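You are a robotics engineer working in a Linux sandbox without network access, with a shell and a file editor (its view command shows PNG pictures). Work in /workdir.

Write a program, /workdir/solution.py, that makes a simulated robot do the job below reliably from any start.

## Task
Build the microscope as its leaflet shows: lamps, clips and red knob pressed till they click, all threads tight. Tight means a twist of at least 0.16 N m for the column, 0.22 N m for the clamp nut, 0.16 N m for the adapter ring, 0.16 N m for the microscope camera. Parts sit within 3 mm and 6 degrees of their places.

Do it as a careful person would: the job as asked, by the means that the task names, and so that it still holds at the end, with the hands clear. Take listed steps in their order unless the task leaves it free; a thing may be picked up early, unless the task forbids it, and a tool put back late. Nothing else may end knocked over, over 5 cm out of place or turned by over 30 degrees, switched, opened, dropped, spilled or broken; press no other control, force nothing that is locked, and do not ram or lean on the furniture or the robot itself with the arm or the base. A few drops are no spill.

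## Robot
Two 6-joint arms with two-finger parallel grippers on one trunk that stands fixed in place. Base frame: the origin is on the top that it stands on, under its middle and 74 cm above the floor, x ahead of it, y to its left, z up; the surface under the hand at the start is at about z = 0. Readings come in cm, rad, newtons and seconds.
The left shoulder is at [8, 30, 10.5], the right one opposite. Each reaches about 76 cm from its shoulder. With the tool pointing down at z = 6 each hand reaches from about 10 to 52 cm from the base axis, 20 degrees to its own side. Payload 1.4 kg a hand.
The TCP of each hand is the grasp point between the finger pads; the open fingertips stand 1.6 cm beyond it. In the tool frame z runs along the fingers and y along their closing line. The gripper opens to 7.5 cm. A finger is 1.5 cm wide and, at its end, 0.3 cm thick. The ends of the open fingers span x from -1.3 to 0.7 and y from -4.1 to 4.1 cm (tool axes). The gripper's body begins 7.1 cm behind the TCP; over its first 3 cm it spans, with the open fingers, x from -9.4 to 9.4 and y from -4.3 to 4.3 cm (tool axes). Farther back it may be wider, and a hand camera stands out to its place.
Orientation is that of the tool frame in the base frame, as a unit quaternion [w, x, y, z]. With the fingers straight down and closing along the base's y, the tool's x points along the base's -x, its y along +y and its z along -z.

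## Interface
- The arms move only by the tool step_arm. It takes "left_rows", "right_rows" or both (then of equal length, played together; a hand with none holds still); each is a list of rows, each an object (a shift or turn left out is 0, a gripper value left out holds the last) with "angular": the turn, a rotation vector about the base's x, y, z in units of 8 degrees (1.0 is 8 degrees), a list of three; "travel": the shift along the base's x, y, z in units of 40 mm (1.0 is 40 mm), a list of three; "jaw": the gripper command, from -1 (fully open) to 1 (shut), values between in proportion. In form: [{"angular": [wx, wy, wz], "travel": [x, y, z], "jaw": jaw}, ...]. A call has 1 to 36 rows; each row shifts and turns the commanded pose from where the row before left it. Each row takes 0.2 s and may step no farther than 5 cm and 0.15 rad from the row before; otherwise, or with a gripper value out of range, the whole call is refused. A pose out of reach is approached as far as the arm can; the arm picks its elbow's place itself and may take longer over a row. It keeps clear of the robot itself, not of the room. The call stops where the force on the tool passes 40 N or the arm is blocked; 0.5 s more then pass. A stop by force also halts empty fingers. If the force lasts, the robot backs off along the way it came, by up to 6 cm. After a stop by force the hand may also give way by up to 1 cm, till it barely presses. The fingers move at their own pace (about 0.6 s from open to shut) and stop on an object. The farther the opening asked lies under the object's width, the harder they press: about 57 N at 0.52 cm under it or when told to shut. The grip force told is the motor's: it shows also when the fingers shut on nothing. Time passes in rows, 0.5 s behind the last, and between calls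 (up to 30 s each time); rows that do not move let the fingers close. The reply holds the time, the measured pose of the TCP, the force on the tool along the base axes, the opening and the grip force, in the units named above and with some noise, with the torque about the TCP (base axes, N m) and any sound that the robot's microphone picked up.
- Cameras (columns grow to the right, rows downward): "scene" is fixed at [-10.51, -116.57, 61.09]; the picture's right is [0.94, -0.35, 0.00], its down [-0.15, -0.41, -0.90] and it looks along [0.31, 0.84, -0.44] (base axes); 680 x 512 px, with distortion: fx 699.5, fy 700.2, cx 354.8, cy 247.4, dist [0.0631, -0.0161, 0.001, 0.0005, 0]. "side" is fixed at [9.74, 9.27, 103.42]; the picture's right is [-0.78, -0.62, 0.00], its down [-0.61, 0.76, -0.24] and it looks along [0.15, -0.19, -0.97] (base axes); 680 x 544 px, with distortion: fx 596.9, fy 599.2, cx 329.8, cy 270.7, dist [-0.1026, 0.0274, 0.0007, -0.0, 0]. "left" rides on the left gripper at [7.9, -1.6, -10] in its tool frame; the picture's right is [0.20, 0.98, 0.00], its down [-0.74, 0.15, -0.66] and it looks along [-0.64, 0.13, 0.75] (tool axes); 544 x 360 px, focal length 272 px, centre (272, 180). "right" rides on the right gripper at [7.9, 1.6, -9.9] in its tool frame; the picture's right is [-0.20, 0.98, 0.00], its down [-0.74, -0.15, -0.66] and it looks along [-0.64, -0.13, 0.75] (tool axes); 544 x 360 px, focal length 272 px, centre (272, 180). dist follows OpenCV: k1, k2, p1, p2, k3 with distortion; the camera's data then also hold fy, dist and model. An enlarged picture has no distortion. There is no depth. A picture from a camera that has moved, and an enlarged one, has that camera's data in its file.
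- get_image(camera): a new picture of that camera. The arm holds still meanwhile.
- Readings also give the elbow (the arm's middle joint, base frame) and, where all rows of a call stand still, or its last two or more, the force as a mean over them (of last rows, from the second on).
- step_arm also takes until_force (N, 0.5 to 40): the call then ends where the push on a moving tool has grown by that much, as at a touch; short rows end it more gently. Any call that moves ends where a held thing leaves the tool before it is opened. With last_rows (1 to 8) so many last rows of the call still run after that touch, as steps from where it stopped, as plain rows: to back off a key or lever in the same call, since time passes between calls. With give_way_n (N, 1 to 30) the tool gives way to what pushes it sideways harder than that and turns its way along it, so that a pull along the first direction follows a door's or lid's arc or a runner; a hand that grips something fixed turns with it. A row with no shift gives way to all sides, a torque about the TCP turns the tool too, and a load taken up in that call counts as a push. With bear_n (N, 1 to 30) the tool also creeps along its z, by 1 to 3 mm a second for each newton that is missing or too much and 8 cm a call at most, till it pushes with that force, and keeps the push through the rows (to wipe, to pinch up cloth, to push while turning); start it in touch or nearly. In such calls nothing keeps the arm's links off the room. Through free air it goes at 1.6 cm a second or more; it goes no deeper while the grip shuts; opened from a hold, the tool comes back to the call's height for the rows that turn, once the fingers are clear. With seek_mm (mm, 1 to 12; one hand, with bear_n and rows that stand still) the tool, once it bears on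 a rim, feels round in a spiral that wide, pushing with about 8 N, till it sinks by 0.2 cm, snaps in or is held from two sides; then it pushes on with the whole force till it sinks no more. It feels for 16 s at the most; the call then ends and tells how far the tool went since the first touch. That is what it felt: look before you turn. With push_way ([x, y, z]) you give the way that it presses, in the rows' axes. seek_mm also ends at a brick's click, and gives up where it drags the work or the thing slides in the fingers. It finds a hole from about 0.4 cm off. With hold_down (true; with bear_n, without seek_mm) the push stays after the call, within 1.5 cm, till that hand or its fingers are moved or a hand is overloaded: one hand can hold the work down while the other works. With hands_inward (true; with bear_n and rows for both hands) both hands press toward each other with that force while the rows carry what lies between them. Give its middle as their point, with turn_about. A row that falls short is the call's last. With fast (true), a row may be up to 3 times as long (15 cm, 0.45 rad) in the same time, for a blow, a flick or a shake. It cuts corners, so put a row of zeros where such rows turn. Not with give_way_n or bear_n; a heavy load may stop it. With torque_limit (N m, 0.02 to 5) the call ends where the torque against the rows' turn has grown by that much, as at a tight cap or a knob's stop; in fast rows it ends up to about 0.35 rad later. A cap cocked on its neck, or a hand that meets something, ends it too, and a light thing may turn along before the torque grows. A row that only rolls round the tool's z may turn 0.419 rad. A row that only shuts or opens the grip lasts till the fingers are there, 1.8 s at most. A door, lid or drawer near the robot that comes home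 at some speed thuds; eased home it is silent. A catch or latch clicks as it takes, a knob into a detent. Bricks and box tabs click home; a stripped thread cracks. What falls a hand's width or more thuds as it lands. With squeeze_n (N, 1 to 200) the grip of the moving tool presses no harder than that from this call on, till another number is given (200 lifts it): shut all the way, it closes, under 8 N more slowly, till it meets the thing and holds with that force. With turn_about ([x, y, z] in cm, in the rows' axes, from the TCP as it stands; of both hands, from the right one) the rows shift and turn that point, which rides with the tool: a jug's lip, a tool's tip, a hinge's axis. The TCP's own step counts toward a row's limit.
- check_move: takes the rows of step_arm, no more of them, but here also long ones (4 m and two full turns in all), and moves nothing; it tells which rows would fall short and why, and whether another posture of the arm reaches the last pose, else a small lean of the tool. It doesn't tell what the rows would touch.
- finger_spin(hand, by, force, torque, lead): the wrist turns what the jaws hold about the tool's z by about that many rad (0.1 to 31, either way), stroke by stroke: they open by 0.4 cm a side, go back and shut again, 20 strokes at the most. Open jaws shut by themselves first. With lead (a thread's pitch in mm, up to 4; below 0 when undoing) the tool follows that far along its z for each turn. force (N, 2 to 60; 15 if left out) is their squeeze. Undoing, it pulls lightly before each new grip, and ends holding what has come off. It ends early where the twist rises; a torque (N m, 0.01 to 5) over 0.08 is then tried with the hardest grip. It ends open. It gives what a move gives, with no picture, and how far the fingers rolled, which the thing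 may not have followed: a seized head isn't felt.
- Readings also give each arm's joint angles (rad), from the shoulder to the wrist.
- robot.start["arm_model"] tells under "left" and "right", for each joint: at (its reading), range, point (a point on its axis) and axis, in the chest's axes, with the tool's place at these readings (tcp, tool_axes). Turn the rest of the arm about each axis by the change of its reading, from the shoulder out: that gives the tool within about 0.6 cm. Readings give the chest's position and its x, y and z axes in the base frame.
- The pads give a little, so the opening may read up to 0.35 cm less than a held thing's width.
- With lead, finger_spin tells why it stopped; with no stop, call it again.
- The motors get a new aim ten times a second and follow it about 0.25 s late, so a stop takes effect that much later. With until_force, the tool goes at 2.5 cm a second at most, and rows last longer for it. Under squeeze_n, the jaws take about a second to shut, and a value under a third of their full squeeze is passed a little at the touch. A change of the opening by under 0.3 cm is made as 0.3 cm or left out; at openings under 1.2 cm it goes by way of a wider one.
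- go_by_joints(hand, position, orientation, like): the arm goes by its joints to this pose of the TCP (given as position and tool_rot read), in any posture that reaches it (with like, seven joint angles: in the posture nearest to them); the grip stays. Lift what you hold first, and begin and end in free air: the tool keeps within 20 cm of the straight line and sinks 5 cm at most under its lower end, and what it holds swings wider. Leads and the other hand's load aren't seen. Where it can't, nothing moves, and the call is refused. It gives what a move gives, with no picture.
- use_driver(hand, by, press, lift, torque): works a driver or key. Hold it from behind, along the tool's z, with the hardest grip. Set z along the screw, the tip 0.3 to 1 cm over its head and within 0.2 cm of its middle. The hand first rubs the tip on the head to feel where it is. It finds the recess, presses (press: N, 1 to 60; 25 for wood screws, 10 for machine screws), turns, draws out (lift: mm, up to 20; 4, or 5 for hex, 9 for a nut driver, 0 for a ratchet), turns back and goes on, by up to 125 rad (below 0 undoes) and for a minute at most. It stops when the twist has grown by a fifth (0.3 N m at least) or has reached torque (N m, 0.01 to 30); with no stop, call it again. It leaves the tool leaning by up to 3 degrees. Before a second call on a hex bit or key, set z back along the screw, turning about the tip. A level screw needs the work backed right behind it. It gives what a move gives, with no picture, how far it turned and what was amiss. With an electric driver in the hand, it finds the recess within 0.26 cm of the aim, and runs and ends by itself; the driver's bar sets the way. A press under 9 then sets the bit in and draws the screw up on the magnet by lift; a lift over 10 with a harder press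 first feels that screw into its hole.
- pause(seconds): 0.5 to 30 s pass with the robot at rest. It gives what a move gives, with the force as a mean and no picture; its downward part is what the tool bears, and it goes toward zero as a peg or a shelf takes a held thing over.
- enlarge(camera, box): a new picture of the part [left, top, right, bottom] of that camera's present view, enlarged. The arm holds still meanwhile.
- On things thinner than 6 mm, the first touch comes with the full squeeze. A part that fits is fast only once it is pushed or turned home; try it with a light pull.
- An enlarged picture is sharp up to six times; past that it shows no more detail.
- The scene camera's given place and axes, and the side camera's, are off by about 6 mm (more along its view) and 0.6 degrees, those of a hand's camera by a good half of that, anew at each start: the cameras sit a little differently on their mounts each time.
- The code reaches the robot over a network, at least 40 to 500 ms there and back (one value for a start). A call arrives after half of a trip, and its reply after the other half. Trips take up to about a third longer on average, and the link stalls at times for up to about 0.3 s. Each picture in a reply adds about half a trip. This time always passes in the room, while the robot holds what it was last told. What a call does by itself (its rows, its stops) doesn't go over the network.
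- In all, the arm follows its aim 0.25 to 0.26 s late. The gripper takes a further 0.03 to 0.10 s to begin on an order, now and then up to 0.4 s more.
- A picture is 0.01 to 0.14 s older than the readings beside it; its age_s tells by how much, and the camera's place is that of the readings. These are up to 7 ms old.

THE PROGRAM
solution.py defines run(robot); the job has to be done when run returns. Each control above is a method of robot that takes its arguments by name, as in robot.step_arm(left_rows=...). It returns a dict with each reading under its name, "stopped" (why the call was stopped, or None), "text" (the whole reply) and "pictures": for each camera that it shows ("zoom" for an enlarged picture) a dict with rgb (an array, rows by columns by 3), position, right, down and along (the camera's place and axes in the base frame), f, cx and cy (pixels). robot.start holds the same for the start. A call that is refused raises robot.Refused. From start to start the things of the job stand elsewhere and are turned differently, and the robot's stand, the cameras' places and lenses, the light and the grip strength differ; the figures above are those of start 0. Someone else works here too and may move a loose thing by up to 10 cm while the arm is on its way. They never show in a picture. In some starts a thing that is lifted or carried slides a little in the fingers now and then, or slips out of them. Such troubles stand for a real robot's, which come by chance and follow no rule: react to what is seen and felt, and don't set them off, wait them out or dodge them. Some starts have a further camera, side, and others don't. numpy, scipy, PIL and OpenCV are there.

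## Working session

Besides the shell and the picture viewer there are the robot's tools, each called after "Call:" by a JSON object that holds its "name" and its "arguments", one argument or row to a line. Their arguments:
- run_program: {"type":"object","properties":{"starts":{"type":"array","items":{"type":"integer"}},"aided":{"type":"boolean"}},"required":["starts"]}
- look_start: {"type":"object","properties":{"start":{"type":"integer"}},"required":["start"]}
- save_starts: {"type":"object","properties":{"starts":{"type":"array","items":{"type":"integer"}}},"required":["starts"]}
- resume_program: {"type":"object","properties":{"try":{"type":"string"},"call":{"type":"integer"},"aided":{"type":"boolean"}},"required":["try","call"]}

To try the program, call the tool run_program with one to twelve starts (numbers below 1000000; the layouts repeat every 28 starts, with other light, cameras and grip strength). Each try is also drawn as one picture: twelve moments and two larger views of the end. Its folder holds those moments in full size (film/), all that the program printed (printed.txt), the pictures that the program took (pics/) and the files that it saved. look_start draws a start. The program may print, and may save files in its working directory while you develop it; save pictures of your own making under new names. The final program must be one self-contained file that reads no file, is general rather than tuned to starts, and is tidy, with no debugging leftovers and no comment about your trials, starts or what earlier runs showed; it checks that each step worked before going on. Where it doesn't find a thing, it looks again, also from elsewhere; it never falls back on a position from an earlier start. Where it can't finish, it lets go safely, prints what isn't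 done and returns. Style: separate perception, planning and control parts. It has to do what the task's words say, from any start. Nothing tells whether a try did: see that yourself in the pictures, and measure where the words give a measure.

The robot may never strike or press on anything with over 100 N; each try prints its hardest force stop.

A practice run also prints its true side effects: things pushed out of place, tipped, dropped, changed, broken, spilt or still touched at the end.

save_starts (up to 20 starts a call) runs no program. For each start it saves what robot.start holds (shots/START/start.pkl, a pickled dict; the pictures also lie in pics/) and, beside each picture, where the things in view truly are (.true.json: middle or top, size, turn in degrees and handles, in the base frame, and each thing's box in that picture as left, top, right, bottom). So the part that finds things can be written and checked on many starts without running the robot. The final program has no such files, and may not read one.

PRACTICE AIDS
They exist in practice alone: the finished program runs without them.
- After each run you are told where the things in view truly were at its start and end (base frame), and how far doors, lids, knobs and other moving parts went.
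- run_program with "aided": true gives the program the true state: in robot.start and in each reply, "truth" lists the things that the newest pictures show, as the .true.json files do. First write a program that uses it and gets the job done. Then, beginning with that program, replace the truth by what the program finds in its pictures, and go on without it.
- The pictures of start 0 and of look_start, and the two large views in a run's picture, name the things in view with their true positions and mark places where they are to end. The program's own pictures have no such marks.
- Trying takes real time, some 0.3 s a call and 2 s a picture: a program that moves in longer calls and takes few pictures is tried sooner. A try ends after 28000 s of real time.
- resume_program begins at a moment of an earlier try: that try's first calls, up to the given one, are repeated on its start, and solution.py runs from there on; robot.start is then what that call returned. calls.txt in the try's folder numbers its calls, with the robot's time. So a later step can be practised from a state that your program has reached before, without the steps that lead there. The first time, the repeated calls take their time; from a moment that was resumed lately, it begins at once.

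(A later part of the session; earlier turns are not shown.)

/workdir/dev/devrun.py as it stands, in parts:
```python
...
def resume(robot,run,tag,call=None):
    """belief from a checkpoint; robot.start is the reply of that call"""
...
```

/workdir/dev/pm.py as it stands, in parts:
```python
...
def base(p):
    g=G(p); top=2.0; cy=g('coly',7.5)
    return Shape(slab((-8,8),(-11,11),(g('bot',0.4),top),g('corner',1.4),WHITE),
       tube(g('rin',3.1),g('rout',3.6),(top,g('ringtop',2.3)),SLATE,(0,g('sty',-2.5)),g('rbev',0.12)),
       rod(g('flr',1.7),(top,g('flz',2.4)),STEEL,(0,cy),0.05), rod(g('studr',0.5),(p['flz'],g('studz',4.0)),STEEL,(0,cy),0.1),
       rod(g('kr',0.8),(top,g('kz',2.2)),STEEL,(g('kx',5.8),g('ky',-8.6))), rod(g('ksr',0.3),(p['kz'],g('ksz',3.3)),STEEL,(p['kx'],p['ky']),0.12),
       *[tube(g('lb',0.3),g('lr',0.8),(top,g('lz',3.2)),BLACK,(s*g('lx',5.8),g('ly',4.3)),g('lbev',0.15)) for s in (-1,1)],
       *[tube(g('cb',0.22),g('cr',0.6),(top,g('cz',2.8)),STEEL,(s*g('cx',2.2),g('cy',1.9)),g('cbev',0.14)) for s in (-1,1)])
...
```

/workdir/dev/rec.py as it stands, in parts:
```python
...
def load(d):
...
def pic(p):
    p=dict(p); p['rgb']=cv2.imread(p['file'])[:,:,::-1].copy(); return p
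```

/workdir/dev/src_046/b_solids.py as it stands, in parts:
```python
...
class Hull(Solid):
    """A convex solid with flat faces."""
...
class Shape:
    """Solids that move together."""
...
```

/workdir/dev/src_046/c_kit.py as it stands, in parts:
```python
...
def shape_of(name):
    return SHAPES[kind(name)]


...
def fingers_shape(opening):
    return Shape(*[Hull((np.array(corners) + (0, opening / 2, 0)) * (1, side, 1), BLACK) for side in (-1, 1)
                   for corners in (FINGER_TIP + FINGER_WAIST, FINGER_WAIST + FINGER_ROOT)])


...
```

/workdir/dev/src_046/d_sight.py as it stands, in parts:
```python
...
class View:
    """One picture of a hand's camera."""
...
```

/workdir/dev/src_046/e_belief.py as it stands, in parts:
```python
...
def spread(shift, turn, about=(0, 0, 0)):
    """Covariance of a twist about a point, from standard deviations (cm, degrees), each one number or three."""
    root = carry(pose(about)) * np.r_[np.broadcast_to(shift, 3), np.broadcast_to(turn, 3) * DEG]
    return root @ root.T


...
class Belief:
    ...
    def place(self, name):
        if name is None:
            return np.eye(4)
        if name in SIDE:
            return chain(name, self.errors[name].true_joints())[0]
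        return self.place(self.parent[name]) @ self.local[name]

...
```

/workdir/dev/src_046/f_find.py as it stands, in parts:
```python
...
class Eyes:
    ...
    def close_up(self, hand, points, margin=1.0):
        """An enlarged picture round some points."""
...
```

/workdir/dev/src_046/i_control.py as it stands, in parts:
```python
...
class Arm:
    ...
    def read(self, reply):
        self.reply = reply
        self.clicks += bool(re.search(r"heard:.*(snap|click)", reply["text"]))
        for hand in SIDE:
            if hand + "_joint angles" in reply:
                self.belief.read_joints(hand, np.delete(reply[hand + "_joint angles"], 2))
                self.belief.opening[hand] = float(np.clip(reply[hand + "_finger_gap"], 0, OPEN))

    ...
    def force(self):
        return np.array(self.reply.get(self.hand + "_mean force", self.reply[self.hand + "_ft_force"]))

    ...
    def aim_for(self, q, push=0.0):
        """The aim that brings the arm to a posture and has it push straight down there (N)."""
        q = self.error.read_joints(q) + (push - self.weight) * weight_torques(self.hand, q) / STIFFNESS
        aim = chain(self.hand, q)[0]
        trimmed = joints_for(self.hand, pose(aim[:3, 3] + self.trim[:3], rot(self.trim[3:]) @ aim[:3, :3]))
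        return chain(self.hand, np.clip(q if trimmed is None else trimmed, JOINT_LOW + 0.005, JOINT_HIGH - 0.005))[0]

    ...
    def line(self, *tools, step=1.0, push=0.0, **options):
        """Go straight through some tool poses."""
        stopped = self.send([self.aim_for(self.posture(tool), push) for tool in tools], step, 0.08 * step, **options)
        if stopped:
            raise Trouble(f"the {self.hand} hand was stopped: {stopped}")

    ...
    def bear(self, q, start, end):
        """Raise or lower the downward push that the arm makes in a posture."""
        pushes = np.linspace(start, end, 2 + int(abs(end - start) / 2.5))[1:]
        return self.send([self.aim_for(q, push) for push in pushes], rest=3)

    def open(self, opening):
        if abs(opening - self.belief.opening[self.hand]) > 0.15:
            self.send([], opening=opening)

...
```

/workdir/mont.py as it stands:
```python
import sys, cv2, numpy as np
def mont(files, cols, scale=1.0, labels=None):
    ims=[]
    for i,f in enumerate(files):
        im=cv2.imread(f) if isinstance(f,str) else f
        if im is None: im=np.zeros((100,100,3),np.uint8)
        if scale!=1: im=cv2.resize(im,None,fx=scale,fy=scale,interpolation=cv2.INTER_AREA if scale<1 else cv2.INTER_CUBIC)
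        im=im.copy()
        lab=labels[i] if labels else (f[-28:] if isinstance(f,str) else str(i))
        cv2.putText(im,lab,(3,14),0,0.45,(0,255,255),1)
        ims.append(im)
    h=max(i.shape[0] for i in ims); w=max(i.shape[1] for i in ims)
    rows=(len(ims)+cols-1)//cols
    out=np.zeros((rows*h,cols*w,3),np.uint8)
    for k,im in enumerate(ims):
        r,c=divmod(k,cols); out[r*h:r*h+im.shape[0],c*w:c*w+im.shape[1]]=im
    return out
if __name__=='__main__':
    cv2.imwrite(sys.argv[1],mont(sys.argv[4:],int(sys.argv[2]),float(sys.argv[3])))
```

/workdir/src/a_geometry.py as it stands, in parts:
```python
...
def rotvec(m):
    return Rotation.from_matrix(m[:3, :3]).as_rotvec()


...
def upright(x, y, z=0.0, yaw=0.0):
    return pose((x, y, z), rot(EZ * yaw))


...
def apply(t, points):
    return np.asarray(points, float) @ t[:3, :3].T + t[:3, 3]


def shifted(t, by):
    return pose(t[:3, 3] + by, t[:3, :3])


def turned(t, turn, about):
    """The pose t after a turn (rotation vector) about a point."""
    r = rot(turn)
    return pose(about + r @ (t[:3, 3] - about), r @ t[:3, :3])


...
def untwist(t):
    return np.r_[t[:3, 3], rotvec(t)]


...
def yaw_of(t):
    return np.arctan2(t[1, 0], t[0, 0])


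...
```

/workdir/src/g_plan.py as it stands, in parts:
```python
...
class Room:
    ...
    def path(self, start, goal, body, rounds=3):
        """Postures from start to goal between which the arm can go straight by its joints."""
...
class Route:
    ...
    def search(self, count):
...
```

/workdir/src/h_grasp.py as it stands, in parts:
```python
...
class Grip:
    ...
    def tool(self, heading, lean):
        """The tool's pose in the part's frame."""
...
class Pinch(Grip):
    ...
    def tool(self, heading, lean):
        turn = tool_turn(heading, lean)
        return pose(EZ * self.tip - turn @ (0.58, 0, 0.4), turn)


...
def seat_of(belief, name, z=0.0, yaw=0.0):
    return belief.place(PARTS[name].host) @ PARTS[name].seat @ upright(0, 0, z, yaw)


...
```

Call:
{"name": "resume_program", "arguments": {
  "try": "046_start14",
  "call": 145
}}

```text
start 14: the program ran to its end; ended at 265 s after 17 calls; force stops 0; side effects: scope clip1 is still touched; picture: runs/049_start14/film.png
truly, at the start (base frame, cm): microscope base middle [35.4, -6.3, 2.0], turned -86.0 degrees; stage plate middle [32.4, -37.7, 1.8], turned -93.0 degrees; collar middle [13.1, 2.8, 0.6], turned -61.0 degrees; lamp bracket middle [29.3, 8.9, 1.0], turned -92.0 degrees; ring light middle [44.2, -20.0, 1.1], turned -97.0 degrees; spacer tube middle [31.3, 15.6, 2.3], turned -86.0 degrees; focus arm middle [30.7, -21.3, 2.0], turned -89.0 degrees; screen bracket middle [45.0, 17.0, 0.9], turned -107.0 degrees; brass washer middle [34.4, -29.6, 1.7], turned -93.0 degrees; zoom lens middle [31.4, 23.4, 4.8], turned -85.0 degrees; small monitor middle [47.7, -39.4, 4.4], turned -93.0 degrees; stage clip middle [40.7, -38.6, 1.9], turned -93.0 degrees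; spot lamp middle [40.7, -28.9, 4.4], turned -93.0 degrees; stage clip middle [40.5, -43.1, 1.9], turned -93.0 degrees; spot lamp middle [40.5, -33.6, 4.4], turned -93.0 degrees; dimmer knob middle [37.2, 17.4, 0.9], turned -96.0 degrees
truly, at the end (base frame, cm): microscope base middle [35.4, -6.3, 2.0], turned -86.0 degrees; stage plate middle [32.9, -6.4, 2.3], turned 33.0 degrees; collar middle [13.1, 2.8, 0.6], turned -61.0 degrees; lamp bracket middle [29.3, 8.9, 1.0], turned -92.0 degrees; ring light middle [44.2, -20.0, 1.1], turned -97.0 degrees; spacer tube middle [39.6, 4.4, 2.3], turned -43.0 degrees; focus arm middle [30.7, -21.3, 2.0], turned -89.0 degrees; screen bracket middle [45.0, 17.0, 0.9], turned -107.0 degrees; brass washer middle [34.4, -29.6, 1.7], turned -93.0 degrees; zoom lens middle [31.4, 23.4, 4.8], turned -85.0 degrees; small monitor middle [47.7, -39.4, 4.4], turned -93.0 degrees; stage clip middle [35.3, -4.2, 3.2], turned -86.0 degrees; spot lamp middle [40.7, -28.9, 4.4], turned -93.0 degrees; stage clip middle [40.5, -43.1, 1.9], turned -93.0 degrees; spot lamp middle [40.5, -33.6, 4.4], turned -93.0 degrees; dimmer knob middle [27.3, -12.6, 3.2], turned 165.0 degrees
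push 10 [-0.14  0.61 13.17] [ 0.07 -0.01 -0.18] 0
push 15 [ 0.07  0.13 17.95] [ 0.12 -0.03 -0.28] 0
    [-2.03 -0.42 17.09] [ 0.12 -0.02 -0.28] 0
    [-1.48 -0.93 17.1 ] [ 0.07 -0.03 -0.23] 0
    [ 1.26  0.69 17.73] [ 0.03 -0.1  -0.25] 0
    [ 1.12  0.66 17.26] [ 0.02 -0.1  -0.23] 0
    [-0.05  0.93 17.34] [ 0.06 -0.07 -0.23] 0
    [-2.23  0.03 16.32] [ 0.06 -0.06 -0.21] 0
    [-2.05 -0.71 16.78] [ 0.06 -0.06 -0.31] 0
push 20 [ 0.22  0.28 22.14] [ 0.14 -0.17 -0.36] 0
    [-2.28  0.14 22.09] [ 0.09 -0.1  -0.36] 0
    [-0.73 -0.63 21.78] [ 0.07 -0.11 -0.34] 0
    [ 0.41 -0.33 22.02] [ 0.07 -0.18 -0.39] 0
    [ 0.38  0.85 21.93] [ 0.13 -0.2  -0.42] 0
    [-0.06  1.36 22.13] [ 0.13 -0.2  -0.42] 0
    [-2.04  0.44 21.43] [ 0.1  -0.11 -0.33] 0
    [-2.03  0.02 21.82] [ 0.1  -0.12 -0.36] 0
```

```bash
cd /workdir && cat src/d_sight.py | sed -n 1,200p
```

```text
from c_kit import *

# =====================================================================================
# Perception, part 1: pictures, and shapes fitted to their edges.
# =====================================================================================


class View:
    """One picture of a hand's camera."""

    def __init__(self, picture, hand, camera, hidden_by=()):
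        self.rgb, self.hand, self.camera, self.hidden_by = picture["rgb"], hand, camera, list(hidden_by)
        self.f, self.centre = float(picture["f"]), np.array([picture["cx"], picture["cy"]]) - 0.5
        self.size = np.array(self.rgb.shape[1::-1])
        self.tone = cv2.GaussianBlur(np.log(self.rgb.astype(np.float32) + 25), (0, 0), 0.8)
        self.level = cv2.GaussianBlur(self.rgb.astype(np.float32) / 255, (0, 0), 0.7)

    def reduced(self, times):
        small = cv2.resize(self.rgb, None, fx=1 / times, fy=1 / times, interpolation=cv2.INTER_AREA)
        cx, cy = (self.centre + 0.5) / times
        return View(dict(rgb=small, f=self.f / times, cx=cx, cy=cy), self.hand, self.camera, self.hidden_by)

    def project(self, points):
        c = apply(inv(self.camera), points)
        return self.centre + self.f * c[..., :2] / np.maximum(c[..., 2:], 1e-3)

    def rays(self, pixels):
        return unit(np.c_[(pixels - self.centre) / self.f, np.ones(len(pixels))]) @ self.camera[:3, :3].T

    def inside(self, pixels, margin=2):
        return ((pixels > margin) & (pixels < self.size - 1 - margin)).all(-1)

    def sample(self, pixels, image=None):
        image = self.tone if image is None else image
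        flat = pixels.reshape(-1, 2).astype(np.float32)
        padded = np.vstack([flat, np.zeros((-len(flat) % 1024 or 1024, 2), np.float32)]).reshape(-1, 1024, 2)
        values = cv2.remap(image, padded, None, cv2.INTER_LINEAR, borderMode=cv2.BORDER_REPLICATE)
        return values.reshape(padded.size // 2, -1)[:len(flat)].reshape(*pixels.shape[:-1], values[0, 0].size)

    def motion(self, place, points):
        """How the pixels of a thing's points move with a twist of the thing: (point, 2, 6)."""
        local = inv(self.camera) @ place
        c = apply(local, points)
        slope = np.zeros((len(c), 2, 3))
        slope[:, 0, 0] = slope[:, 1, 1] = 1
        slope[:, :, 2] = -c[:, :2] / c[:, 2:]
        slope = (slope * self.f / c[:, 2, None, None]) @ local[:3, :3]
        return np.concatenate([slope, np.cross(points[:, None], slope)], axis=2)

    def pixel_size(self, point):
        """The length that a pixel spans at a point."""
        return max(apply(inv(self.camera), point)[2], 5.0) / self.f


class Outline:
    """The edges of a shape that should show in a view, with the colour step expected at each."""

    def __init__(self, view, shape, place, around=(), most=300, rim_only=False):
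        eye, scale = view.camera[:3, 3], view.pixel_size(apply(place, shape.middle))
        points, tangents = shape.edges(place, eye, 3.0 * scale)
        keep = np.flatnonzero(view.inside(view.project(apply(place, points)), 4))
        keep = keep[thinned(len(keep), 3 * most)]
        points, tangents = points[keep], tangents[keep]
        world = apply(place, points)
        pixels = view.project(world)
        normals = unit(view.project(world + 0.01 * tangents @ place[:3, :3].T) - pixels)[:, ::-1] * (1, -1)
        probes = np.vstack([pixels + k * normals for k in (0, -1.2, 1.2, -2.6, 2.6)])
        things = [(shape, place), *around, *view.hidden_by]
        length, which, colour = (a.reshape(5, len(points), *a.shape[1:]) for a in cast(things, eye, view.rays(probes)))
        depth = np.linalg.norm(world - eye, axis=1)
        covered = (which[1:] > 0) & (length[1:] < depth - 0.3 - 6 * scale)
        seen = (length[0] > depth - 0.06 - 2 * scale) & ~covered.any(0)
        tone = np.log(colour + 25)
        step = tone[2] - tone[1]
        steady = (np.abs(tone[3] - tone[1]).max(1) < 0.12) & (np.abs(tone[4] - tone[2]).max(1) < 0.12)
        free = (which[1] < 0) != (which[2] < 0)
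        dark = np.where((which[1] < 0)[:, None], colour[2], colour[1]).max(1) < 90
        step[free] = np.where(dark[free, None], np.where(which[1, free] < 0, -0.5, 0.5)[:, None], 0)
        strength = np.linalg.norm(step, axis=1)
        jump = np.abs(np.minimum(length[1], 1e3) - np.minimum(length[2], 1e3)) > 0.6 + 12 * scale
        plain = free if rim_only else free | (strength > 0.2) | jump & (strength > 0.1)
        keep = np.flatnonzero(seen & steady & plain)
        keep = keep[thinned(len(keep), most)]
        self.view, self.points, self.normals = view, points[keep], normals[keep]
        self.firm = (free | (np.abs(colour[2] - colour[1]).max(1) > 40))[keep]
        self.step = np.where((strength[keep] > 0.45)[:, None], unit(step[keep]), 0)

    def strength(self, change):
        return np.where(self.step.any(1), np.maximum((change * self.step).sum(-1), 0), np.linalg.norm(change, axis=-1))

    def response(self, pixels, width=1.0):
        """How well, from 0 to 1, the picture shows each edge at these pixels (..., edge, 2), give or take a width."""
        across = 0.8 * width * self.normals
        change = self.strength(self.view.sample(pixels + across) - self.view.sample(pixels - across))
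        return np.minimum(change / (0.2 * width ** 0.3), 1)

    def match(self, pixels, span):
        """For each edge the offset along its normal of the likeliest step in the picture (nan if none)."""
        offsets = np.arange(-np.ceil(span) - 1, np.ceil(span) + 1.01, 0.5)
        spots = pixels + offsets[:, None, None] * self.normals
        along, level = self.normals[:, ::-1] * (1, -1), self.view.level
        r = self.strength(sum(self.view.sample(spots + k * along + 0.8 * self.normals, level)
                              - self.view.sample(spots + k * along - 0.8 * self.normals, level) for k in (-1, 0, 1)) / 3)
        peak = (r[1:-1] >= r[:-2]) & (r[1:-1] > r[2:]) & (r[1:-1] > 0.022)
        near = np.exp(-0.5 * (offsets[1:-1, None] / (0.6 * span + 0.5)) ** 2)
        merit = np.where(peak, np.sqrt(np.minimum(r[1:-1], 0.25)) * near, 0)
        best, column = merit.argmax(0) + 1, np.arange(len(pixels))
        a, b, c = r[best - 1, column], r[best, column], r[best + 1, column]
        found = offsets[best] + 0.25 * (a - c) / np.minimum(a - 2 * b + c, -1e-9)
        return np.where(merit.max(0) > 0, found, np.nan)


def thinned(count, most):
    return np.linspace(0, count - 1, min(count, most)).astype(int)


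class Fit:
    """A shape's place as a picture shows it, starting from a guess and the guess's covariance.

    place is the result, information and pull its weight and gradient as twists of the shape, share the part
    of its edges that were found, and surprise how far it lies from the guess in standard deviations."""

    def __init__(self, view, shape, guess, doubt, around=(), rim_only=False):
        self.view, self.place, self.share, self.count, self.surprise = view, guess, 0.0, 0, 0.0
        scale = view.pixel_size(apply(guess, shape.middle))
        self.tolerance = max(1.0, 0.04 / scale)
        left = self.hunt(shape, doubt, around, rim_only)
        outline = Outline(view, shape, self.place, around, 150, rim_only)
        if len(outline.points) < 12:
            return
        weight = np.linalg.inv(doubt + 1e-9 * np.eye(6))
        slopes = np.einsum("ni,nij->nj", outline.normals, view.motion(self.place, outline.points))
        span = min(2.5 * np.sqrt(np.einsum("ni,ij,nj->n", slopes, left, slopes).max()), 14)
        for span in np.geomspace(max(span, 3 * self.tolerance), 2 * self.tolerance, 3 if span < 7 else 5):
            outline = Outline(view, shape, self.place, around, 300, rim_only)
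            if len(outline.points) < 12:
                return
            offsets = outline.match(view.project(apply(self.place, outline.points)), span)
            slopes = np.einsum("ni,nij->nj", outline.normals, view.motion(self.place, outline.points))
            found, offsets = np.isfinite(offsets), np.nan_to_num(offsets)
            away, x = untwist(inv(guess) @ self.place), np.zeros(6)
            for width in (0.6, 0.4, 0.3, 0.3):
                w = found / (1 + ((offsets - slopes @ x) / (width * span)) ** 2) ** 2 / (0.45 * span) ** 2
                self.information = slopes.T @ (slopes * w[:, None])
                x = np.linalg.solve(self.information + weight, slopes.T @ (w * offsets) - weight @ away)
            self.place, misses = self.place @ twist(x), offsets - slopes @ x
        self.pull, self.count = slopes.T @ (w * misses), len(misses)
        self.share = np.average(found & (np.abs(misses) < self.tolerance), weights=0.2 + 0.8 * outline.firm)
        self.surprise = np.sqrt((away + x) @ weight @ (away + x))
        self.blur(shape, scale)

    def hunt(self, shape, doubt, around, rim_only):
        """Try the outline at the places that the doubt allows, from coarse to fine; tells the doubt that is left."""
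        for _ in range(4):
            values, vectors = np.linalg.eigh(doubt)
            root = vectors * np.sqrt(np.maximum(values, 0))
            outline = Outline(self.view, shape, self.place, around, 100, rim_only)
            if len(outline.points) < 12:
                break
            slopes = np.einsum("ni,nij->nj", outline.normals, self.view.motion(self.place, outline.points)) @ root
            _, gains, ways = np.linalg.svd(slopes / np.sqrt(len(slopes)), full_matrices=False)
            if gains[0] < 1.3 * self.tolerance:
                break
            step = 1.3
            while np.prod(1 + 2 * np.floor(3.2 * gains / step)) > 9000:
                step *= 1.15
            counts = np.floor(3.2 * gains / step)
            grid = np.stack(np.meshgrid(*[np.arange(-n, n + 1) * step / gain for n, gain in zip(counts, gains + 1e-9)]), -1)
            grid = grid.reshape(-1, 6)[(grid.reshape(-1, 6) ** 2).sum(1) < 13]
            twists = grid @ ways @ root.T
            turns = Rotation.from_rotvec(twists[:, 3:]).as_matrix()
            pixels = self.view.project(apply(self.place, outline.points @ turns.transpose(0, 2, 1) + twists[:, None, :3]))
            merit = outline.response(pixels, max(1.0, 0.55 * step)).mean(1) - 0.008 * (grid ** 2).sum(1)
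            self.place = self.place @ twist(twists[merit.argmax()])
            root = root @ ways.T * np.minimum(1, 0.6 * step / (gains + 1e-9))
            doubt = root @ root.T
        return doubt

    def blur(self, shape, scale):
        """Allow for errors that all edges share: those of the shape's measures and of the picture's sharpness."""
        sight = shape.middle - apply(inv(self.place), self.view.camera[:3, 3])
        slack = np.hypot(0.012, 0.12 * scale)
        floor = np.diag(np.repeat([slack, 1.3 * slack / shape.reach], 3) ** 2)
        floor[:3, :3] += np.outer(sight, sight) * (1.3 * slack / shape.reach) ** 2
        about = carry(pose(shape.middle))
        soften = np.linalg.inv(np.eye(6) + self.information @ about @ floor @ about.T)
        self.information, self.pull = soften @ self.information, soften @ self.pull
```

```bash
cd /workdir && cat src/f_find.py
```

```text
from e_belief import *

# =====================================================================================
# Perception, part 3: searching a picture for a thing whose place is not known.
# =====================================================================================

PICTURE, FOCAL = np.array([544, 360]), 272.4
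KIT_AREA, TABLE_AREA = ((9.0, 53.0), (-58.0, 37.0)), ((-4.0, 60.0), (-62.0, 45.0))


class Paint:
    """Spots on a shape and round it, with the colour that the shape has there."""

    def __init__(self, view, shape, place, around=(), most=14):
        eye, middle = view.camera[:3, 3], apply(place, shape.middle)
        corners = view.project(apply(place, shape.skin(1.0)))
        low, high = corners.min(0), corners.max(0)
        step = np.sqrt(np.prod(high - low)) / 36
        grid = np.stack(np.meshgrid(*[np.arange(a - 6 * step, b + 6 * step, step) for a, b in zip(low, high)]), -1)
        rays = view.rays(grid.reshape(-1, 2))
        length, which, colour = cast([(shape, place), *around], eye, rays)
        tone = np.log(colour + 25).astype(np.float32)
        picture, own, near = tone.reshape(*grid.shape[:2], 3), (which == 0).reshape(grid.shape[:2]), np.ones((3, 3), np.uint8)
        even = (cv2.dilate(picture, near) - cv2.erode(picture, near)).max(2) < 0.3
        inner = np.flatnonzero(cv2.erode(np.uint8(own), near) & even)
        apart = cv2.distanceTransform(np.uint8(~own), cv2.DIST_L2, 3).ravel()
        outer = np.flatnonzero((apart > 2.5) & (apart < 4.5) & (which < 0))
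        hue = np.round((tone[inner, 0] - tone[inner, 2]) / 0.8) + 5 * (colour[inner].max(1) < 90)
        groups = sorted([inner[hue == h] for h in np.unique(hue)], key=len, reverse=True)
        groups = [g for g in groups if len(g) > 0.03 * len(inner)]
        random = np.random.default_rng(0)
        groups = [random.permutation(g)[:most if i == 0 else most // 3] for i, g in enumerate(groups)]
        groups.append(random.permutation(outer)[:most // 2])
        spots = np.concatenate(groups)
        depth = np.where(which[spots] == 0, length[spots], np.linalg.norm(middle - eye))
        self.points = apply(inv(place), eye + depth[:, None] * rays[spots])
        self.group = np.repeat(np.arange(len(groups)), [len(g) for g in groups])
        self.tone, self.around = tone[spots], self.group == len(groups) - 1
        self.tone[self.around] = np.median(tone[groups[0]], axis=0)

    def agreement(self, view, pixels, free):
        """How well, from 0 to 1, the picture has these colours at the pixels (..., spot, 2) that are free."""
        miss = view.sample(pixels) - self.tone
        light = miss.mean(-1)
        hue = ((miss - light[..., None]) ** 2).sum(-1) / (0.17 + 0.3 * self.tone.std(1)) ** 2
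        like = np.exp(-0.5 * (hue + (np.maximum(np.abs(light + 0.05) - 0.3, 0) / 0.2) ** 2))
        shares = [((like * free)[..., self.group == g].sum(-1) + 0.25) / (free[..., self.group == g].sum(-1) + 0.5)
                  for g in range(self.group.max() + 1)]
        merit = shares[0] * (1 - 0.5 * shares[-1])
        for share in shares[1:-1] if self.around.any() else ():
            merit = merit * (0.5 + 0.5 * share)
        return merit


def free_map(view, things):
    """A coarse picture that is 1 where no thing is in the way."""
    grid = np.stack(np.meshgrid(*[np.arange(2, n, 4) for n in view.size]), -1)
    free = cast(things, view.camera[:3, 3], view.rays(grid.reshape(-1, 2)))[1] < 0
    return cv2.erode(np.uint8(free.reshape(grid.shape[:2])), np.ones((2, 2)))


def is_free(view, free, pixels):
    cells = np.clip((pixels + 0.5) * free.shape[::-1] / view.size, 0, np.subtract(free.shape[::-1], 1)).astype(int)
    return view.inside(pixels, 1) & (free[cells[..., 1], cells[..., 0]] > 0)


def scan(view, shape, rests, area, free, most=3):
    """The likeliest places of a shape in a view; rests are the poses that it may have over a point of the table."""
    eye = view.camera[:3, 3]
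    size = np.ptp(apply(rests[0], shape.skin(1.0)), axis=0)
    step = max(0.05 * size[:2].max(), 0.18)
    spots = np.stack(np.meshgrid(*[np.arange(*span, step) for span in area], [0.0]), -1).reshape(-1, 3)
    lifted = spots + EZ * apply(rests[0], shape.middle)[2]
    spots = spots[is_free(view, free, view.project(lifted)) & (unit(eye - lifted)[:, 2] > 0.35)]
    if not len(spots):
        return []
    rests = [shifted(rest, -apply(rest, shape.middle) * (1, 1, 0)) for rest in rests]
    small = view.reduced(int(np.clip(0.9 * step / view.pixel_size(np.median(spots, axis=0)), 1, 6)))
    tiles = np.unique(np.round(unit(eye - spots)[:, :2] / np.clip(2.6 / size[2], 0.3, 3)), axis=0, return_inverse=True)[1].ravel()
    hopes = []
    for tile in range(tiles.max() + 1):
        some = spots[tiles == tile]
        for index, rest in enumerate(rests):
            if index % 6 == 0:
                paint = Paint(view, shape, shifted(rests[min(index + 3, len(rests) - 1)], some.mean(0)))
            pixels = small.project(apply(rest, paint.points) + some[:, None])
            shown = is_free(small, free, pixels)
            merit = paint.agreement(small, pixels, shown) * np.minimum(shown.mean(1) / 0.7, 1) ** 2
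            hopes += [(merit[i], index, some[i]) for i in np.argsort(-merit)[:600] if merit[i] > 0.15]
    bunches = {}
    for merit, index, spot in sorted(hopes, key=lambda hope: -hope[0])[:4000]:
        bunches.setdefault((index // 6, *np.round(spot[:2] / 7)), []).append((merit, shifted(rests[index], spot)))
    peaks = []
    for bunch in [bunch[:200] for bunch in bunches.values()][:14]:
        outline = Outline(small, shape, bunch[0][1], most=80)
        if len(outline.points) >= 12:
            pixels = small.project(np.array([apply(place, outline.points) for _, place in bunch]))
            merits = outline.response(pixels).mean(1) * np.sqrt([merit for merit, _ in bunch])
            peaks.append((merits.max(), bunch[merits.argmax()][1]))
    best = []
    for merit, place in sorted(peaks, key=lambda peak: -peak[0]):
        if all(gap(place, other)[0] > 1.0 or gap(place, other)[1] > 0.4 for _, other in best):
            best.append((merit, place))
    return [place for merit, place in best[:most] if merit > 0.6 * best[0][0]]


def in_plane(place, shift, yaw, height=0.02, tilt=0.15):
    """Covariance of a thing that stands on something level."""
    turn = carry(pose(turn=place[:3, :3].T))
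    return turn @ spread((shift, shift, height), (tilt, tilt, yaw)) @ turn.T


def likeness(fit, shape, around=()):
    """How much, from 0 to 1, a fit looks like the thing itself."""
    if fit.count < 20:
        return 0.0
    view, paint = fit.view, Paint(fit.view, shape, fit.place, [*around, *fit.view.hidden_by], 45)
    pixels = view.project(apply(fit.place, paint.points))
    skin = apply(fit.place, shape.skin(1.0))
    skin = skin[thinned(len(skin), 150)]
    shown = view.inside(view.project(skin)).mean() * share_seen(view.camera[:3, 3], skin, [*around, *view.hidden_by])
    return (fit.share * np.sqrt(paint.agreement(view, pixels, view.inside(pixels)))
            * min(1, shown / (0.6 if shape.reach > 10 else 0.8)))


class Eyes:
    """Takes pictures with the hands' cameras and keeps the belief in step with them."""

    def __init__(self, robot, belief):
        self.robot, self.belief, self.hints, self.seen, self.missed = robot, belief, {}, set(), set()

    def view(self, picture, hand):
        belief = self.belief
        return View(picture, hand, belief.place(hand + " eye"), self.in_the_way(hand))

    def in_the_way(self, hand):
        """What a hand's camera sees of the robot."""
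        belief = self.belief
        own_arm = link_things(hand, belief.errors[hand].true_joints())[:2]
        return [*belief.hand_things(hand), *own_arm, *belief.arm_things(OTHER[hand]), (MAST, np.eye(4))]

    def picture(self, hand):
        return self.view(self.robot.get_image(camera=hand)["pictures"][hand], hand)

    def close_up(self, hand, points, margin=1.0):
        """An enlarged picture round some points."""
        local = apply(inv(self.belief.place(hand + " eye")), points)
        pixels = PICTURE / 2 + FOCAL * local[:, :2] / np.maximum(local[:, 2:], 1)
        size = np.ptp(pixels, axis=0) + 2 * margin * FOCAL / max(local[:, 2].min(), 5)
        size = PICTURE * np.clip((size / PICTURE).max(), 1 / 5, 1)
        if size[0] > 0.8 * PICTURE[0]:
            return self.picture(hand)
        corner = np.clip((pixels.min(0) + pixels.max(0) - size) / 2, 0, PICTURE - size)
        reply = self.robot.enlarge(camera=hand, box=[int(a) for a in (*corner, *(corner + size))])
        return self.view(reply["pictures"]["zoom"], hand)

    def fit(self, view, name, shape=None, **options):
        belief, eye = self.belief, view.hand + " eye"
        view.camera = belief.place(eye)
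        view.hidden_by = self.in_the_way(view.hand)
        if name.endswith("fingers"):
            view.hidden_by = view.hidden_by[1:]
        return Fit(view, shape or shape_of(name), belief.place(name), belief.doubt(name, eye),
                   belief.things([name]), **options)

    def accept(self, name, fit):
        view = fit.view
        self.belief.fuse(name, view.hand + " eye", inv(view.camera) @ fit.place, fit.information, fit.pull)

    def measure(self, view, name, least=0.62):
        """Fit a known thing in a view and take the result in if it is sound."""
        fit = self.fit(view, name)
        fit.sound = fit.count >= 25 and fit.share >= least and fit.surprise < 5.5
        if fit.sound:
            self.accept(name, fit)
        if fit.sound or fit.count > 100:
            (self.seen if fit.sound else self.missed).add(self.belief.root(name))
        return fit

    def measure_widely(self, view, name):
        """Fit a thing that may lie some way off the place where it is believed to be."""
        arms = [link for link in self.belief.lineage(name) if link in ARMS and self.belief.parent[link] == "base"]
        slack = [(name, spread((0.07, 0.07, 0.25) if arms else 0.35, 3))] + [(arm, spread(0, (0, 0, 4))) for arm in arms]
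        for link, more in slack:
            self.belief.loosen(link, more)
        found = self.measure(view, name, 0.7).sound
        for link, more in () if found else slack:
            self.belief.loosen(link, -more)
        return found

    def measure_fingers(self, view):
        name, opening = view.hand + " fingers", self.belief.opening[view.hand]
        fit = self.fit(view, name, fingers_shape(round(opening, 2)), rim_only=True)
        if fit.share > 0.75 and fit.surprise < 5.5:
            self.accept(name, fit)

    def measure_all(self, view):
        """Fit the known things that a view shows fairly large, the surest first."""
        belief = self.belief
        shown = [name for name in belief.names()
                 if view.inside(view.project(apply(belief.place(name), shape_of(name).middle)), -20)
                 and shape_of(name).reach > 12 * view.pixel_size(belief.place(name)[:3, 3])]
        return {name: self.measure(view, name, 0.7) for name in sorted(shown, key=lambda n: -shape_of(n).reach)}

    def sightings(self, view, name, shape, poses, area):
        """The places in an area of the table where a view may show a thing, as (likeness, fit), the likeliest first."""
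        belief, eye, others, found = self.belief, view.hand + " eye", self.belief.things(), []
        view.camera = belief.place(eye)
        free = free_map(view, view.hidden_by + others)
        for side, rests in enumerate(poses):
            for place in scan(view, shape, rests, area, free):
                if all(shape_of(other).reach < shape.reach for other in belief.clashing(shape, place)):
                    belief.put(name, place, in_plane(place, 0.1 * shape.reach + 0.2, 4))
                    fit = Fit(view, shape, place, belief.doubt(name, eye), others)
                    fit.rest, fit.doubt, fit.odds = place, belief.doubt(name, eye), 0.85 if side else 1.0
                    found.append((fit.odds * likeness(fit, shape, others), fit))
                    belief.forget(name)
        return sorted(found, key=lambda sighting: -sighting[0])

    def search(self, view, name, poses, area, sure):
        """Look for a thing in a view, and closer at what is likeliest; an unsure sighting is kept as a hint."""
        belief, shape = self.belief, self.belief.with_fittings(name)
        for merit, first in self.sightings(view, name, shape, poses, area)[:1]:
            if merit < 0.3:
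                break
            others = belief.things(belief.clashing(shape, first.place))
            close = self.close_up(view.hand, apply(first.place, shape.skin(1.0)), 1.5)
            fit = Fit(close, shape, first.place, first.doubt / 10, others)
            log("sighting", name, close.n, merit, first.odds * likeness(fit, shape, others), fit.share, fit.place[:2, 3])
            merit = first.odds * likeness(fit, shape, others)
            if merit > sure:
                place = turned(first.rest, EZ * rotvec(fit.place @ inv(first.rest))[2], first.rest[:3, 3])
                belief.put(name, pose((*fit.place[:2, 3], place[2, 3]), place[:3, :3]), in_plane(place, 5, 8))
                self.accept(name, fit)
                self.hints.pop(name, None)
                return True
            if merit > max(0.3, self.hints.get(name, (0,))[0]):
                self.hints[name] = merit, apply(fit.place, shape.middle)
        return False
```

```bash
cd /workdir && cat > solution.py <<'E'
import sys; sys.path.insert(0,'/workdir/dev')
from devrun import *
def run(robot):
    robot,b,B,S=resume(robot,'046.14','plate',145)
    arm=b.arms['right']; arm.read(robot.start); arm.trim=np.zeros(6); arm.aim=arm.aim_for(arm.joints); q=arm.joints; T=arm.tool; last=0; base=B.place('base')
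    P=apply(seat_of(B,'clip 1'),[(0,0,-0.6),(0,0,1.2),(0,-1.5,0)])
    for push in (0,12,24):
        arm.bear(q,last,push); last=push; print('push',push,arm.force,(arm.tool-T)[:3,3]@base[:3,:3],arm.clicks)
        for h in SIDE: b.eyes.close_up(h,P,0.5)
E
```

```text
(no output)
```

Call:
{"name": "resume_program", "arguments": {
  "try": "046_start14",
  "call": 145
}}

```text
start 14: the program ran to its end; ended at 247 s after 9 calls; force stops 0; side effects: scope clip1 is still touched; picture: runs/050_start14/film.png
truly, at the start (base frame, cm): microscope base middle [35.4, -6.3, 2.0], turned -86.0 degrees; stage plate middle [32.4, -37.7, 1.8], turned -93.0 degrees; collar middle [13.1, 2.8, 0.6], turned -61.0 degrees; lamp bracket middle [29.3, 8.9, 1.0], turned -92.0 degrees; ring light middle [44.2, -20.0, 1.1], turned -97.0 degrees; spacer tube middle [31.3, 15.6, 2.3], turned -86.0 degrees; focus arm middle [30.7, -21.3, 2.0], turned -89.0 degrees; screen bracket middle [45.0, 17.0, 0.9], turned -107.0 degrees; brass washer middle [34.4, -29.6, 1.7], turned -93.0 degrees; zoom lens middle [31.4, 23.4, 4.8], turned -85.0 degrees; small monitor middle [47.7, -39.4, 4.4], turned -93.0 degrees; stage clip middle [40.7, -38.6, 1.9], turned -93.0 degrees; spot lamp middle [40.7, -28.9, 4.4], turned -93.0 degrees; stage clip middle [40.5, -43.1, 1.9], turned -93.0 degrees; spot lamp middle [40.5, -33.6, 4.4], turned -93.0 degrees; dimmer knob middle [37.2, 17.4, 0.9], turned -96.0 degrees
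truly, at the end (base frame, cm): microscope base middle [35.4, -6.3, 2.0], turned -86.0 degrees; stage plate middle [32.9, -6.4, 2.3], turned 33.0 degrees; collar middle [13.1, 2.8, 0.6], turned -61.0 degrees; lamp bracket middle [29.3, 8.9, 1.0], turned -92.0 degrees; ring light middle [44.2, -20.0, 1.1], turned -97.0 degrees; spacer tube middle [39.6, 4.4, 2.3], turned -43.0 degrees; focus arm middle [30.7, -21.3, 2.0], turned -89.0 degrees; screen bracket middle [45.0, 17.0, 0.9], turned -107.0 degrees; brass washer middle [34.4, -29.6, 1.7], turned -93.0 degrees; zoom lens middle [31.4, 23.4, 4.8], turned -85.0 degrees; small monitor middle [47.7, -39.4, 4.4], turned -93.0 degrees; stage clip middle [35.3, -4.2, 3.2], turned -86.0 degrees; spot lamp middle [40.7, -28.9, 4.4], turned -93.0 degrees; stage clip middle [40.5, -43.1, 1.9], turned -93.0 degrees; spot lamp middle [40.5, -33.6, 4.4], turned -93.0 degrees; dimmer knob middle [27.3, -12.6, 3.2], turned 165.0 degrees
push 0 [0.39 0.26 3.2 ] [0. 0. 0.] 0
push 12 [-1.25 -0.52 14.2 ] [ 0.08 -0.04 -0.2 ] 0
push 24 [-0.7   0.14 25.05] [ 0.26 -0.27 -0.66] 0
```

```bash
cd /workdir && python dev/ov.py 050 147 150 153 148 151 154 -p
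```

```text
(no output)
```

View /workdir/v/a.png

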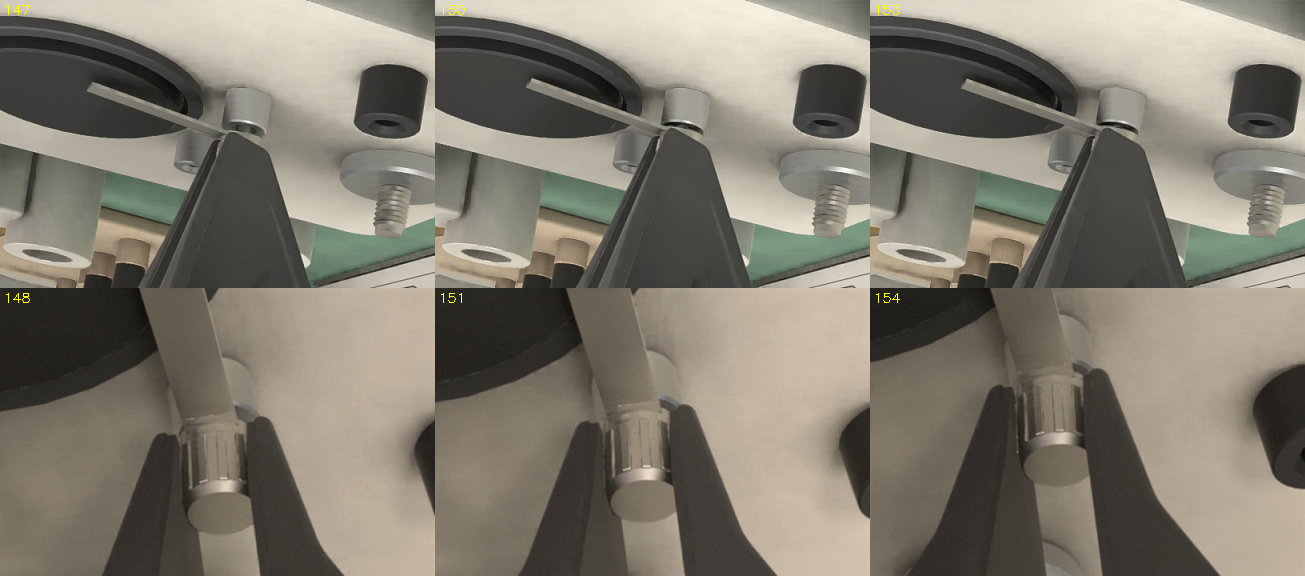

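```bash
cd /workdir && cat > solution.py <<'E'
import sys; sys.path.insert(0,'/workdir/dev')
from devrun import *
def run(robot):
    robot,b,B,S=resume(robot,'046.14','plate',145)
    arm=b.arms['right']; arm.read(robot.start); arm.trim=np.zeros(6); arm.aim=arm.aim_for(arm.joints); q=arm.joints; T=arm.tool; last=0; base=B.place('base'); R=base[:3,:3]
    seat=seat_of(B,'clip 1')[:3,3]; P=apply(seat_of(B,'clip 1'),[(0,0,-0.6),(0,0,1.2),(0,-1.5,0)])
    def t(name,tool,push=16):
        arm.line(tool,push=push,rest=3,step=0.4); print(name,arm.force@R,(arm.tool-T)[:3,3]@R,rotvec(arm.tool@inv(T))@R/DEG,arm.clicks)
        if arm.clicks: raise SystemExit
    try:
        t('0',T)
        for k,ax in (('y',1),('x',0),('z',2)):
            for a in (3,6,-3,-6,0): t(k+str(a),turned(T,R[:,ax]*a*DEG,seat))
        for a in np.arange(6)*np.pi/3: t('w%.1f'%a,shifted(T,R@(0.6*np.array([np.cos(a),np.sin(a),0]))))
        t('up',shifted(T,0.4*EZ),0); t('0',T)
        t('hard',T,30); t('hard',T,38)
    except SystemExit: pass
E
```

```text
(no output)
```

Call:
{"name": "resume_program", "arguments": {
  "try": "046_start14",
  "call": 145
}}

```text
start 14: the program ran to its end; ended at 248 s after 4 calls; force stops 0; side effects: scope clip1 is still touched; picture: runs/051_start14/film.png
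truly, at the start (base frame, cm): microscope base middle [35.4, -6.3, 2.0], turned -86.0 degrees; stage plate middle [32.4, -37.7, 1.8], turned -93.0 degrees; collar middle [13.1, 2.8, 0.6], turned -61.0 degrees; lamp bracket middle [29.3, 8.9, 1.0], turned -92.0 degrees; ring light middle [44.2, -20.0, 1.1], turned -97.0 degrees; spacer tube middle [31.3, 15.6, 2.3], turned -86.0 degrees; focus arm middle [30.7, -21.3, 2.0], turned -89.0 degrees; screen bracket middle [45.0, 17.0, 0.9], turned -107.0 degrees; brass washer middle [34.4, -29.6, 1.7], turned -93.0 degrees; zoom lens middle [31.4, 23.4, 4.8], turned -85.0 degrees; small monitor middle [47.7, -39.4, 4.4], turned -93.0 degrees; stage clip middle [40.7, -38.6, 1.9], turned -93.0 degrees; spot lamp middle [40.7, -28.9, 4.4], turned -93.0 degrees; stage clip middle [40.5, -43.1, 1.9], turned -93.0 degrees; spot lamp middle [40.5, -33.6, 4.4], turned -93.0 degrees; dimmer knob middle [37.2, 17.4, 0.9], turned -96.0 degrees
truly, at the end (base frame, cm): microscope base middle [35.4, -6.3, 2.0], turned -86.0 degrees; stage plate middle [32.9, -6.4, 2.3], turned 33.0 degrees; collar middle [13.1, 2.8, 0.6], turned -61.0 degrees; lamp bracket middle [29.3, 8.9, 1.0], turned -92.0 degrees; ring light middle [44.2, -20.0, 1.1], turned -97.0 degrees; spacer tube middle [39.6, 4.4, 2.3], turned -43.0 degrees; focus arm middle [30.7, -21.3, 2.0], turned -89.0 degrees; screen bracket middle [45.0, 17.0, 0.9], turned -107.0 degrees; brass washer middle [34.4, -29.6, 1.7], turned -93.0 degrees; zoom lens middle [31.4, 23.4, 4.8], turned -85.0 degrees; small monitor middle [47.7, -39.4, 4.4], turned -93.0 degrees; stage clip middle [35.3, -4.1, 3.1], turned -86.0 degrees; spot lamp middle [40.7, -28.9, 4.4], turned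 -93.0 degrees; stage clip middle [40.5, -43.1, 1.9], turned -93.0 degrees; spot lamp middle [40.5, -33.6, 4.4], turned -93.0 degrees; dimmer knob middle [27.3, -12.6, 3.2], turned 165.0 degrees
0 [ 0.27 -0.84 18.88] [ 0.02 -0.15 -0.29] [-0.52 -0.57  0.18] 0
y3 [-1.48  0.12 18.84] [ 0.1  -0.12 -0.25] [-0.16  1.57  0.45] 0
y6 [-1.97 -0.34 18.96] [ 0.22 -0.09 -0.33] [0.14 4.23 0.41] 0
y-3 [-0.17 -0.96 17.02] [-0.05 -0.08 -0.37] [-0.76 -3.24  0.12] 1
```

```bash
cd /workdir && python - <<'E'
import sys,glob; sys.path[:0]=['/workdir/dev','/workdir']
from rec import *
from mont import mont
ims=[];labs=[]
for run,ns in (('046_start14',(129,135,157,158)),('046_start12',(141,142,163,164))):
    d='/workdir/runs/'+run; L=load(d)
    for n in ns:
        es=[e for e in L if e[1]=='note' and e[2].get('n')==n and e[2]['name']=='clip 1']
        if not es: continue
        px,ok=es[-1][2]['px'],es[-1][2]['ok']; im=cv2.imread(glob.glob(f'{d}/im/{n:04d}_*')[0]); c=(px.min(0)+px.max(0))/2; w=np.ptp(px,axis=0).max()*0.55; k=200/w
        M=np.array([[k,0,200-k*c[0]],[0,k,200-k*c[1]]]); im=cv2.warpAffine(im,M,(400,400),flags=cv2.INTER_CUBIC)
        for p,o in zip(px,ok): cv2.circle(im,tuple((((p-c)*k+200)*16).round().astype(int).tolist()),12,(0,255,0) if o else (255,0,255),-1,cv2.LINE_AA,4)
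        ims.append(im); labs.append(str(n))
cv2.imwrite('v/a.png',mont(ims,4,1,labs))
E
```

```text
(no output)
```

View /workdir/v/a.png

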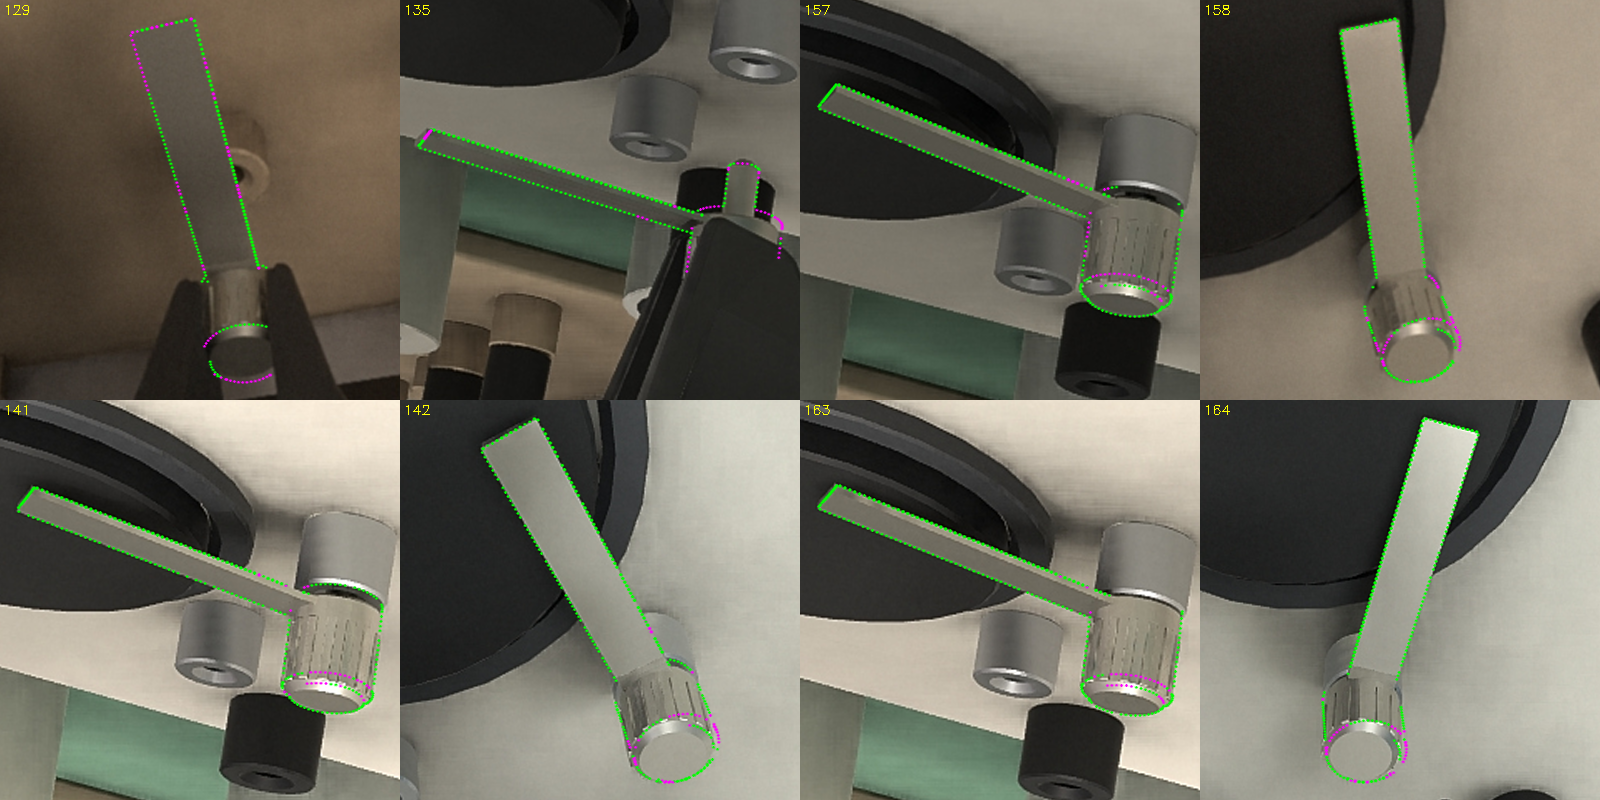

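```bash
cd /workdir && cat > t48.py <<'E'
import sys,glob,re,os,pickle; sys.path[:0]=['/workdir/dev','/workdir/src']
from rec import *
from m_build import *
np.set_printoptions(suppress=True,precision=3,linewidth=200)
def samples(kindname):
    S=[]
    for d in sorted(glob.glob('/workdir/runs/04[56]_*')):
        if not os.path.exists(d+'/log.txt'): continue
        lines=open(d+'/log.txt').read().split('\n'); ends=[(int(l.split()[0]),re.search(r'SAVED (.*) wall',l)[1]) for l in lines if re.search('SAVED '+kindname,l)]
        if not ends: continue
        L=load(d); P={e[0]:e[3] for e in L if e[1] in('enlarge','get_image')}
        for n,name in ends:
            for k in (n-1,n):
                no={e[2]['name']:e[2] for e in L if e[1]=='note' and e[2].get('n')==k}
                if name in no and 'base' in no and k in P:
                    p=pic(list(P[k]['pictures'].values())[0]); hid=[(fingers_shape(round(o,1)),T) for T,o in no[name]['tools'].values()]
                    v=View(p,'left',no[name]['camera'],hid); seat=no['base']['place']@PARTS[name].seat
                    S.append((v,seat@upright(0,0,0,yaw_of(inv(seat)@no[name]['place'])),no['base']['place']))
    return S
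def clip(x):
    r,h,bev,hw,th,z0,z1,ln=x
    return Shape(rod(r,(0,h),STEEL,bevel=bev),rod(0.2,(-0.7,0),STEEL),Hull([(a,y,z+dz) for a in(-hw,hw) for y,z in((-0.4,z0),(-ln,z1)) for dz in(-th,0)],STEEL))
def score(sh,S):
    R=[]
    for v,seat,base in S:
        f=Fit(v,sh,seat,spread(0.08,(2.5,2.5,2.5)),[(shape_of('base'),base)])
        if f.count>60: R.append((f.share,*(untwist(inv(seat)@f.place)*SHOW)))
    return np.array(R)
if __name__=='__main__':
    S=samples('clip')[::2]; print(len(S))
    x=np.array([.58,1.24,.1,.36,.01,.17,-.12,4.19]); steps=np.array([.02,.03,.03,.01,.025,.03,.03,.03])
    def obj(x):
        R=score(clip(x),S); return -R[:,0].mean()+0.015*np.sqrt((R[:,4:6]**2).mean())+0.3*np.abs(R[:,1:4].mean(0)).sum(),R
    best,R=obj(x); print(best,R.mean(0),R.std(0))
    for it in range(3):
        for i in range(len(x)):
            for s in (-1,1):
                moved=False
                while True:
                    y=x.copy(); y[i]+=s*steps[i]
                    if y[2]<0.01 or y[4]<0.005: break
                    o,Ry=obj(y)
                    if o>=best-0.001: break
                    x,best,R,moved=y,o,Ry,True
                if moved: break
        print(x,best,R.mean(0),R.std(0),flush=True); steps*=0.7
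E
timeout 570 python t48.py
```

```text
27
-0.7860965597707681 [ 0.845 -0.014  0.001 -0.031  0.051 -1.729 -0.88 ] [0.079 0.021 0.035 0.034 0.485 3.924 1.006]
[ 0.58  1.24  0.07  0.37  0.01  0.17 -0.12  4.19] -0.804793925504792 [ 0.862 -0.     0.001 -0.053 -0.003 -0.574 -0.602] [0.08  0.02  0.03  0.036 0.402 3.792 0.811]
[ 0.58  1.24  0.07  0.37  0.01  0.17 -0.12  4.19] -0.804793925504792 [ 0.862 -0.     0.001 -0.053 -0.003 -0.574 -0.602] [0.08  0.02  0.03  0.036 0.402 3.792 0.811]
[ 0.58  1.24  0.07  0.37  0.01  0.17 -0.12  4.19] -0.804793925504792 [ 0.862 -0.     0.001 -0.053 -0.003 -0.574 -0.602] [0.08  0.02  0.03  0.036 0.402 3.792 0.811]
```

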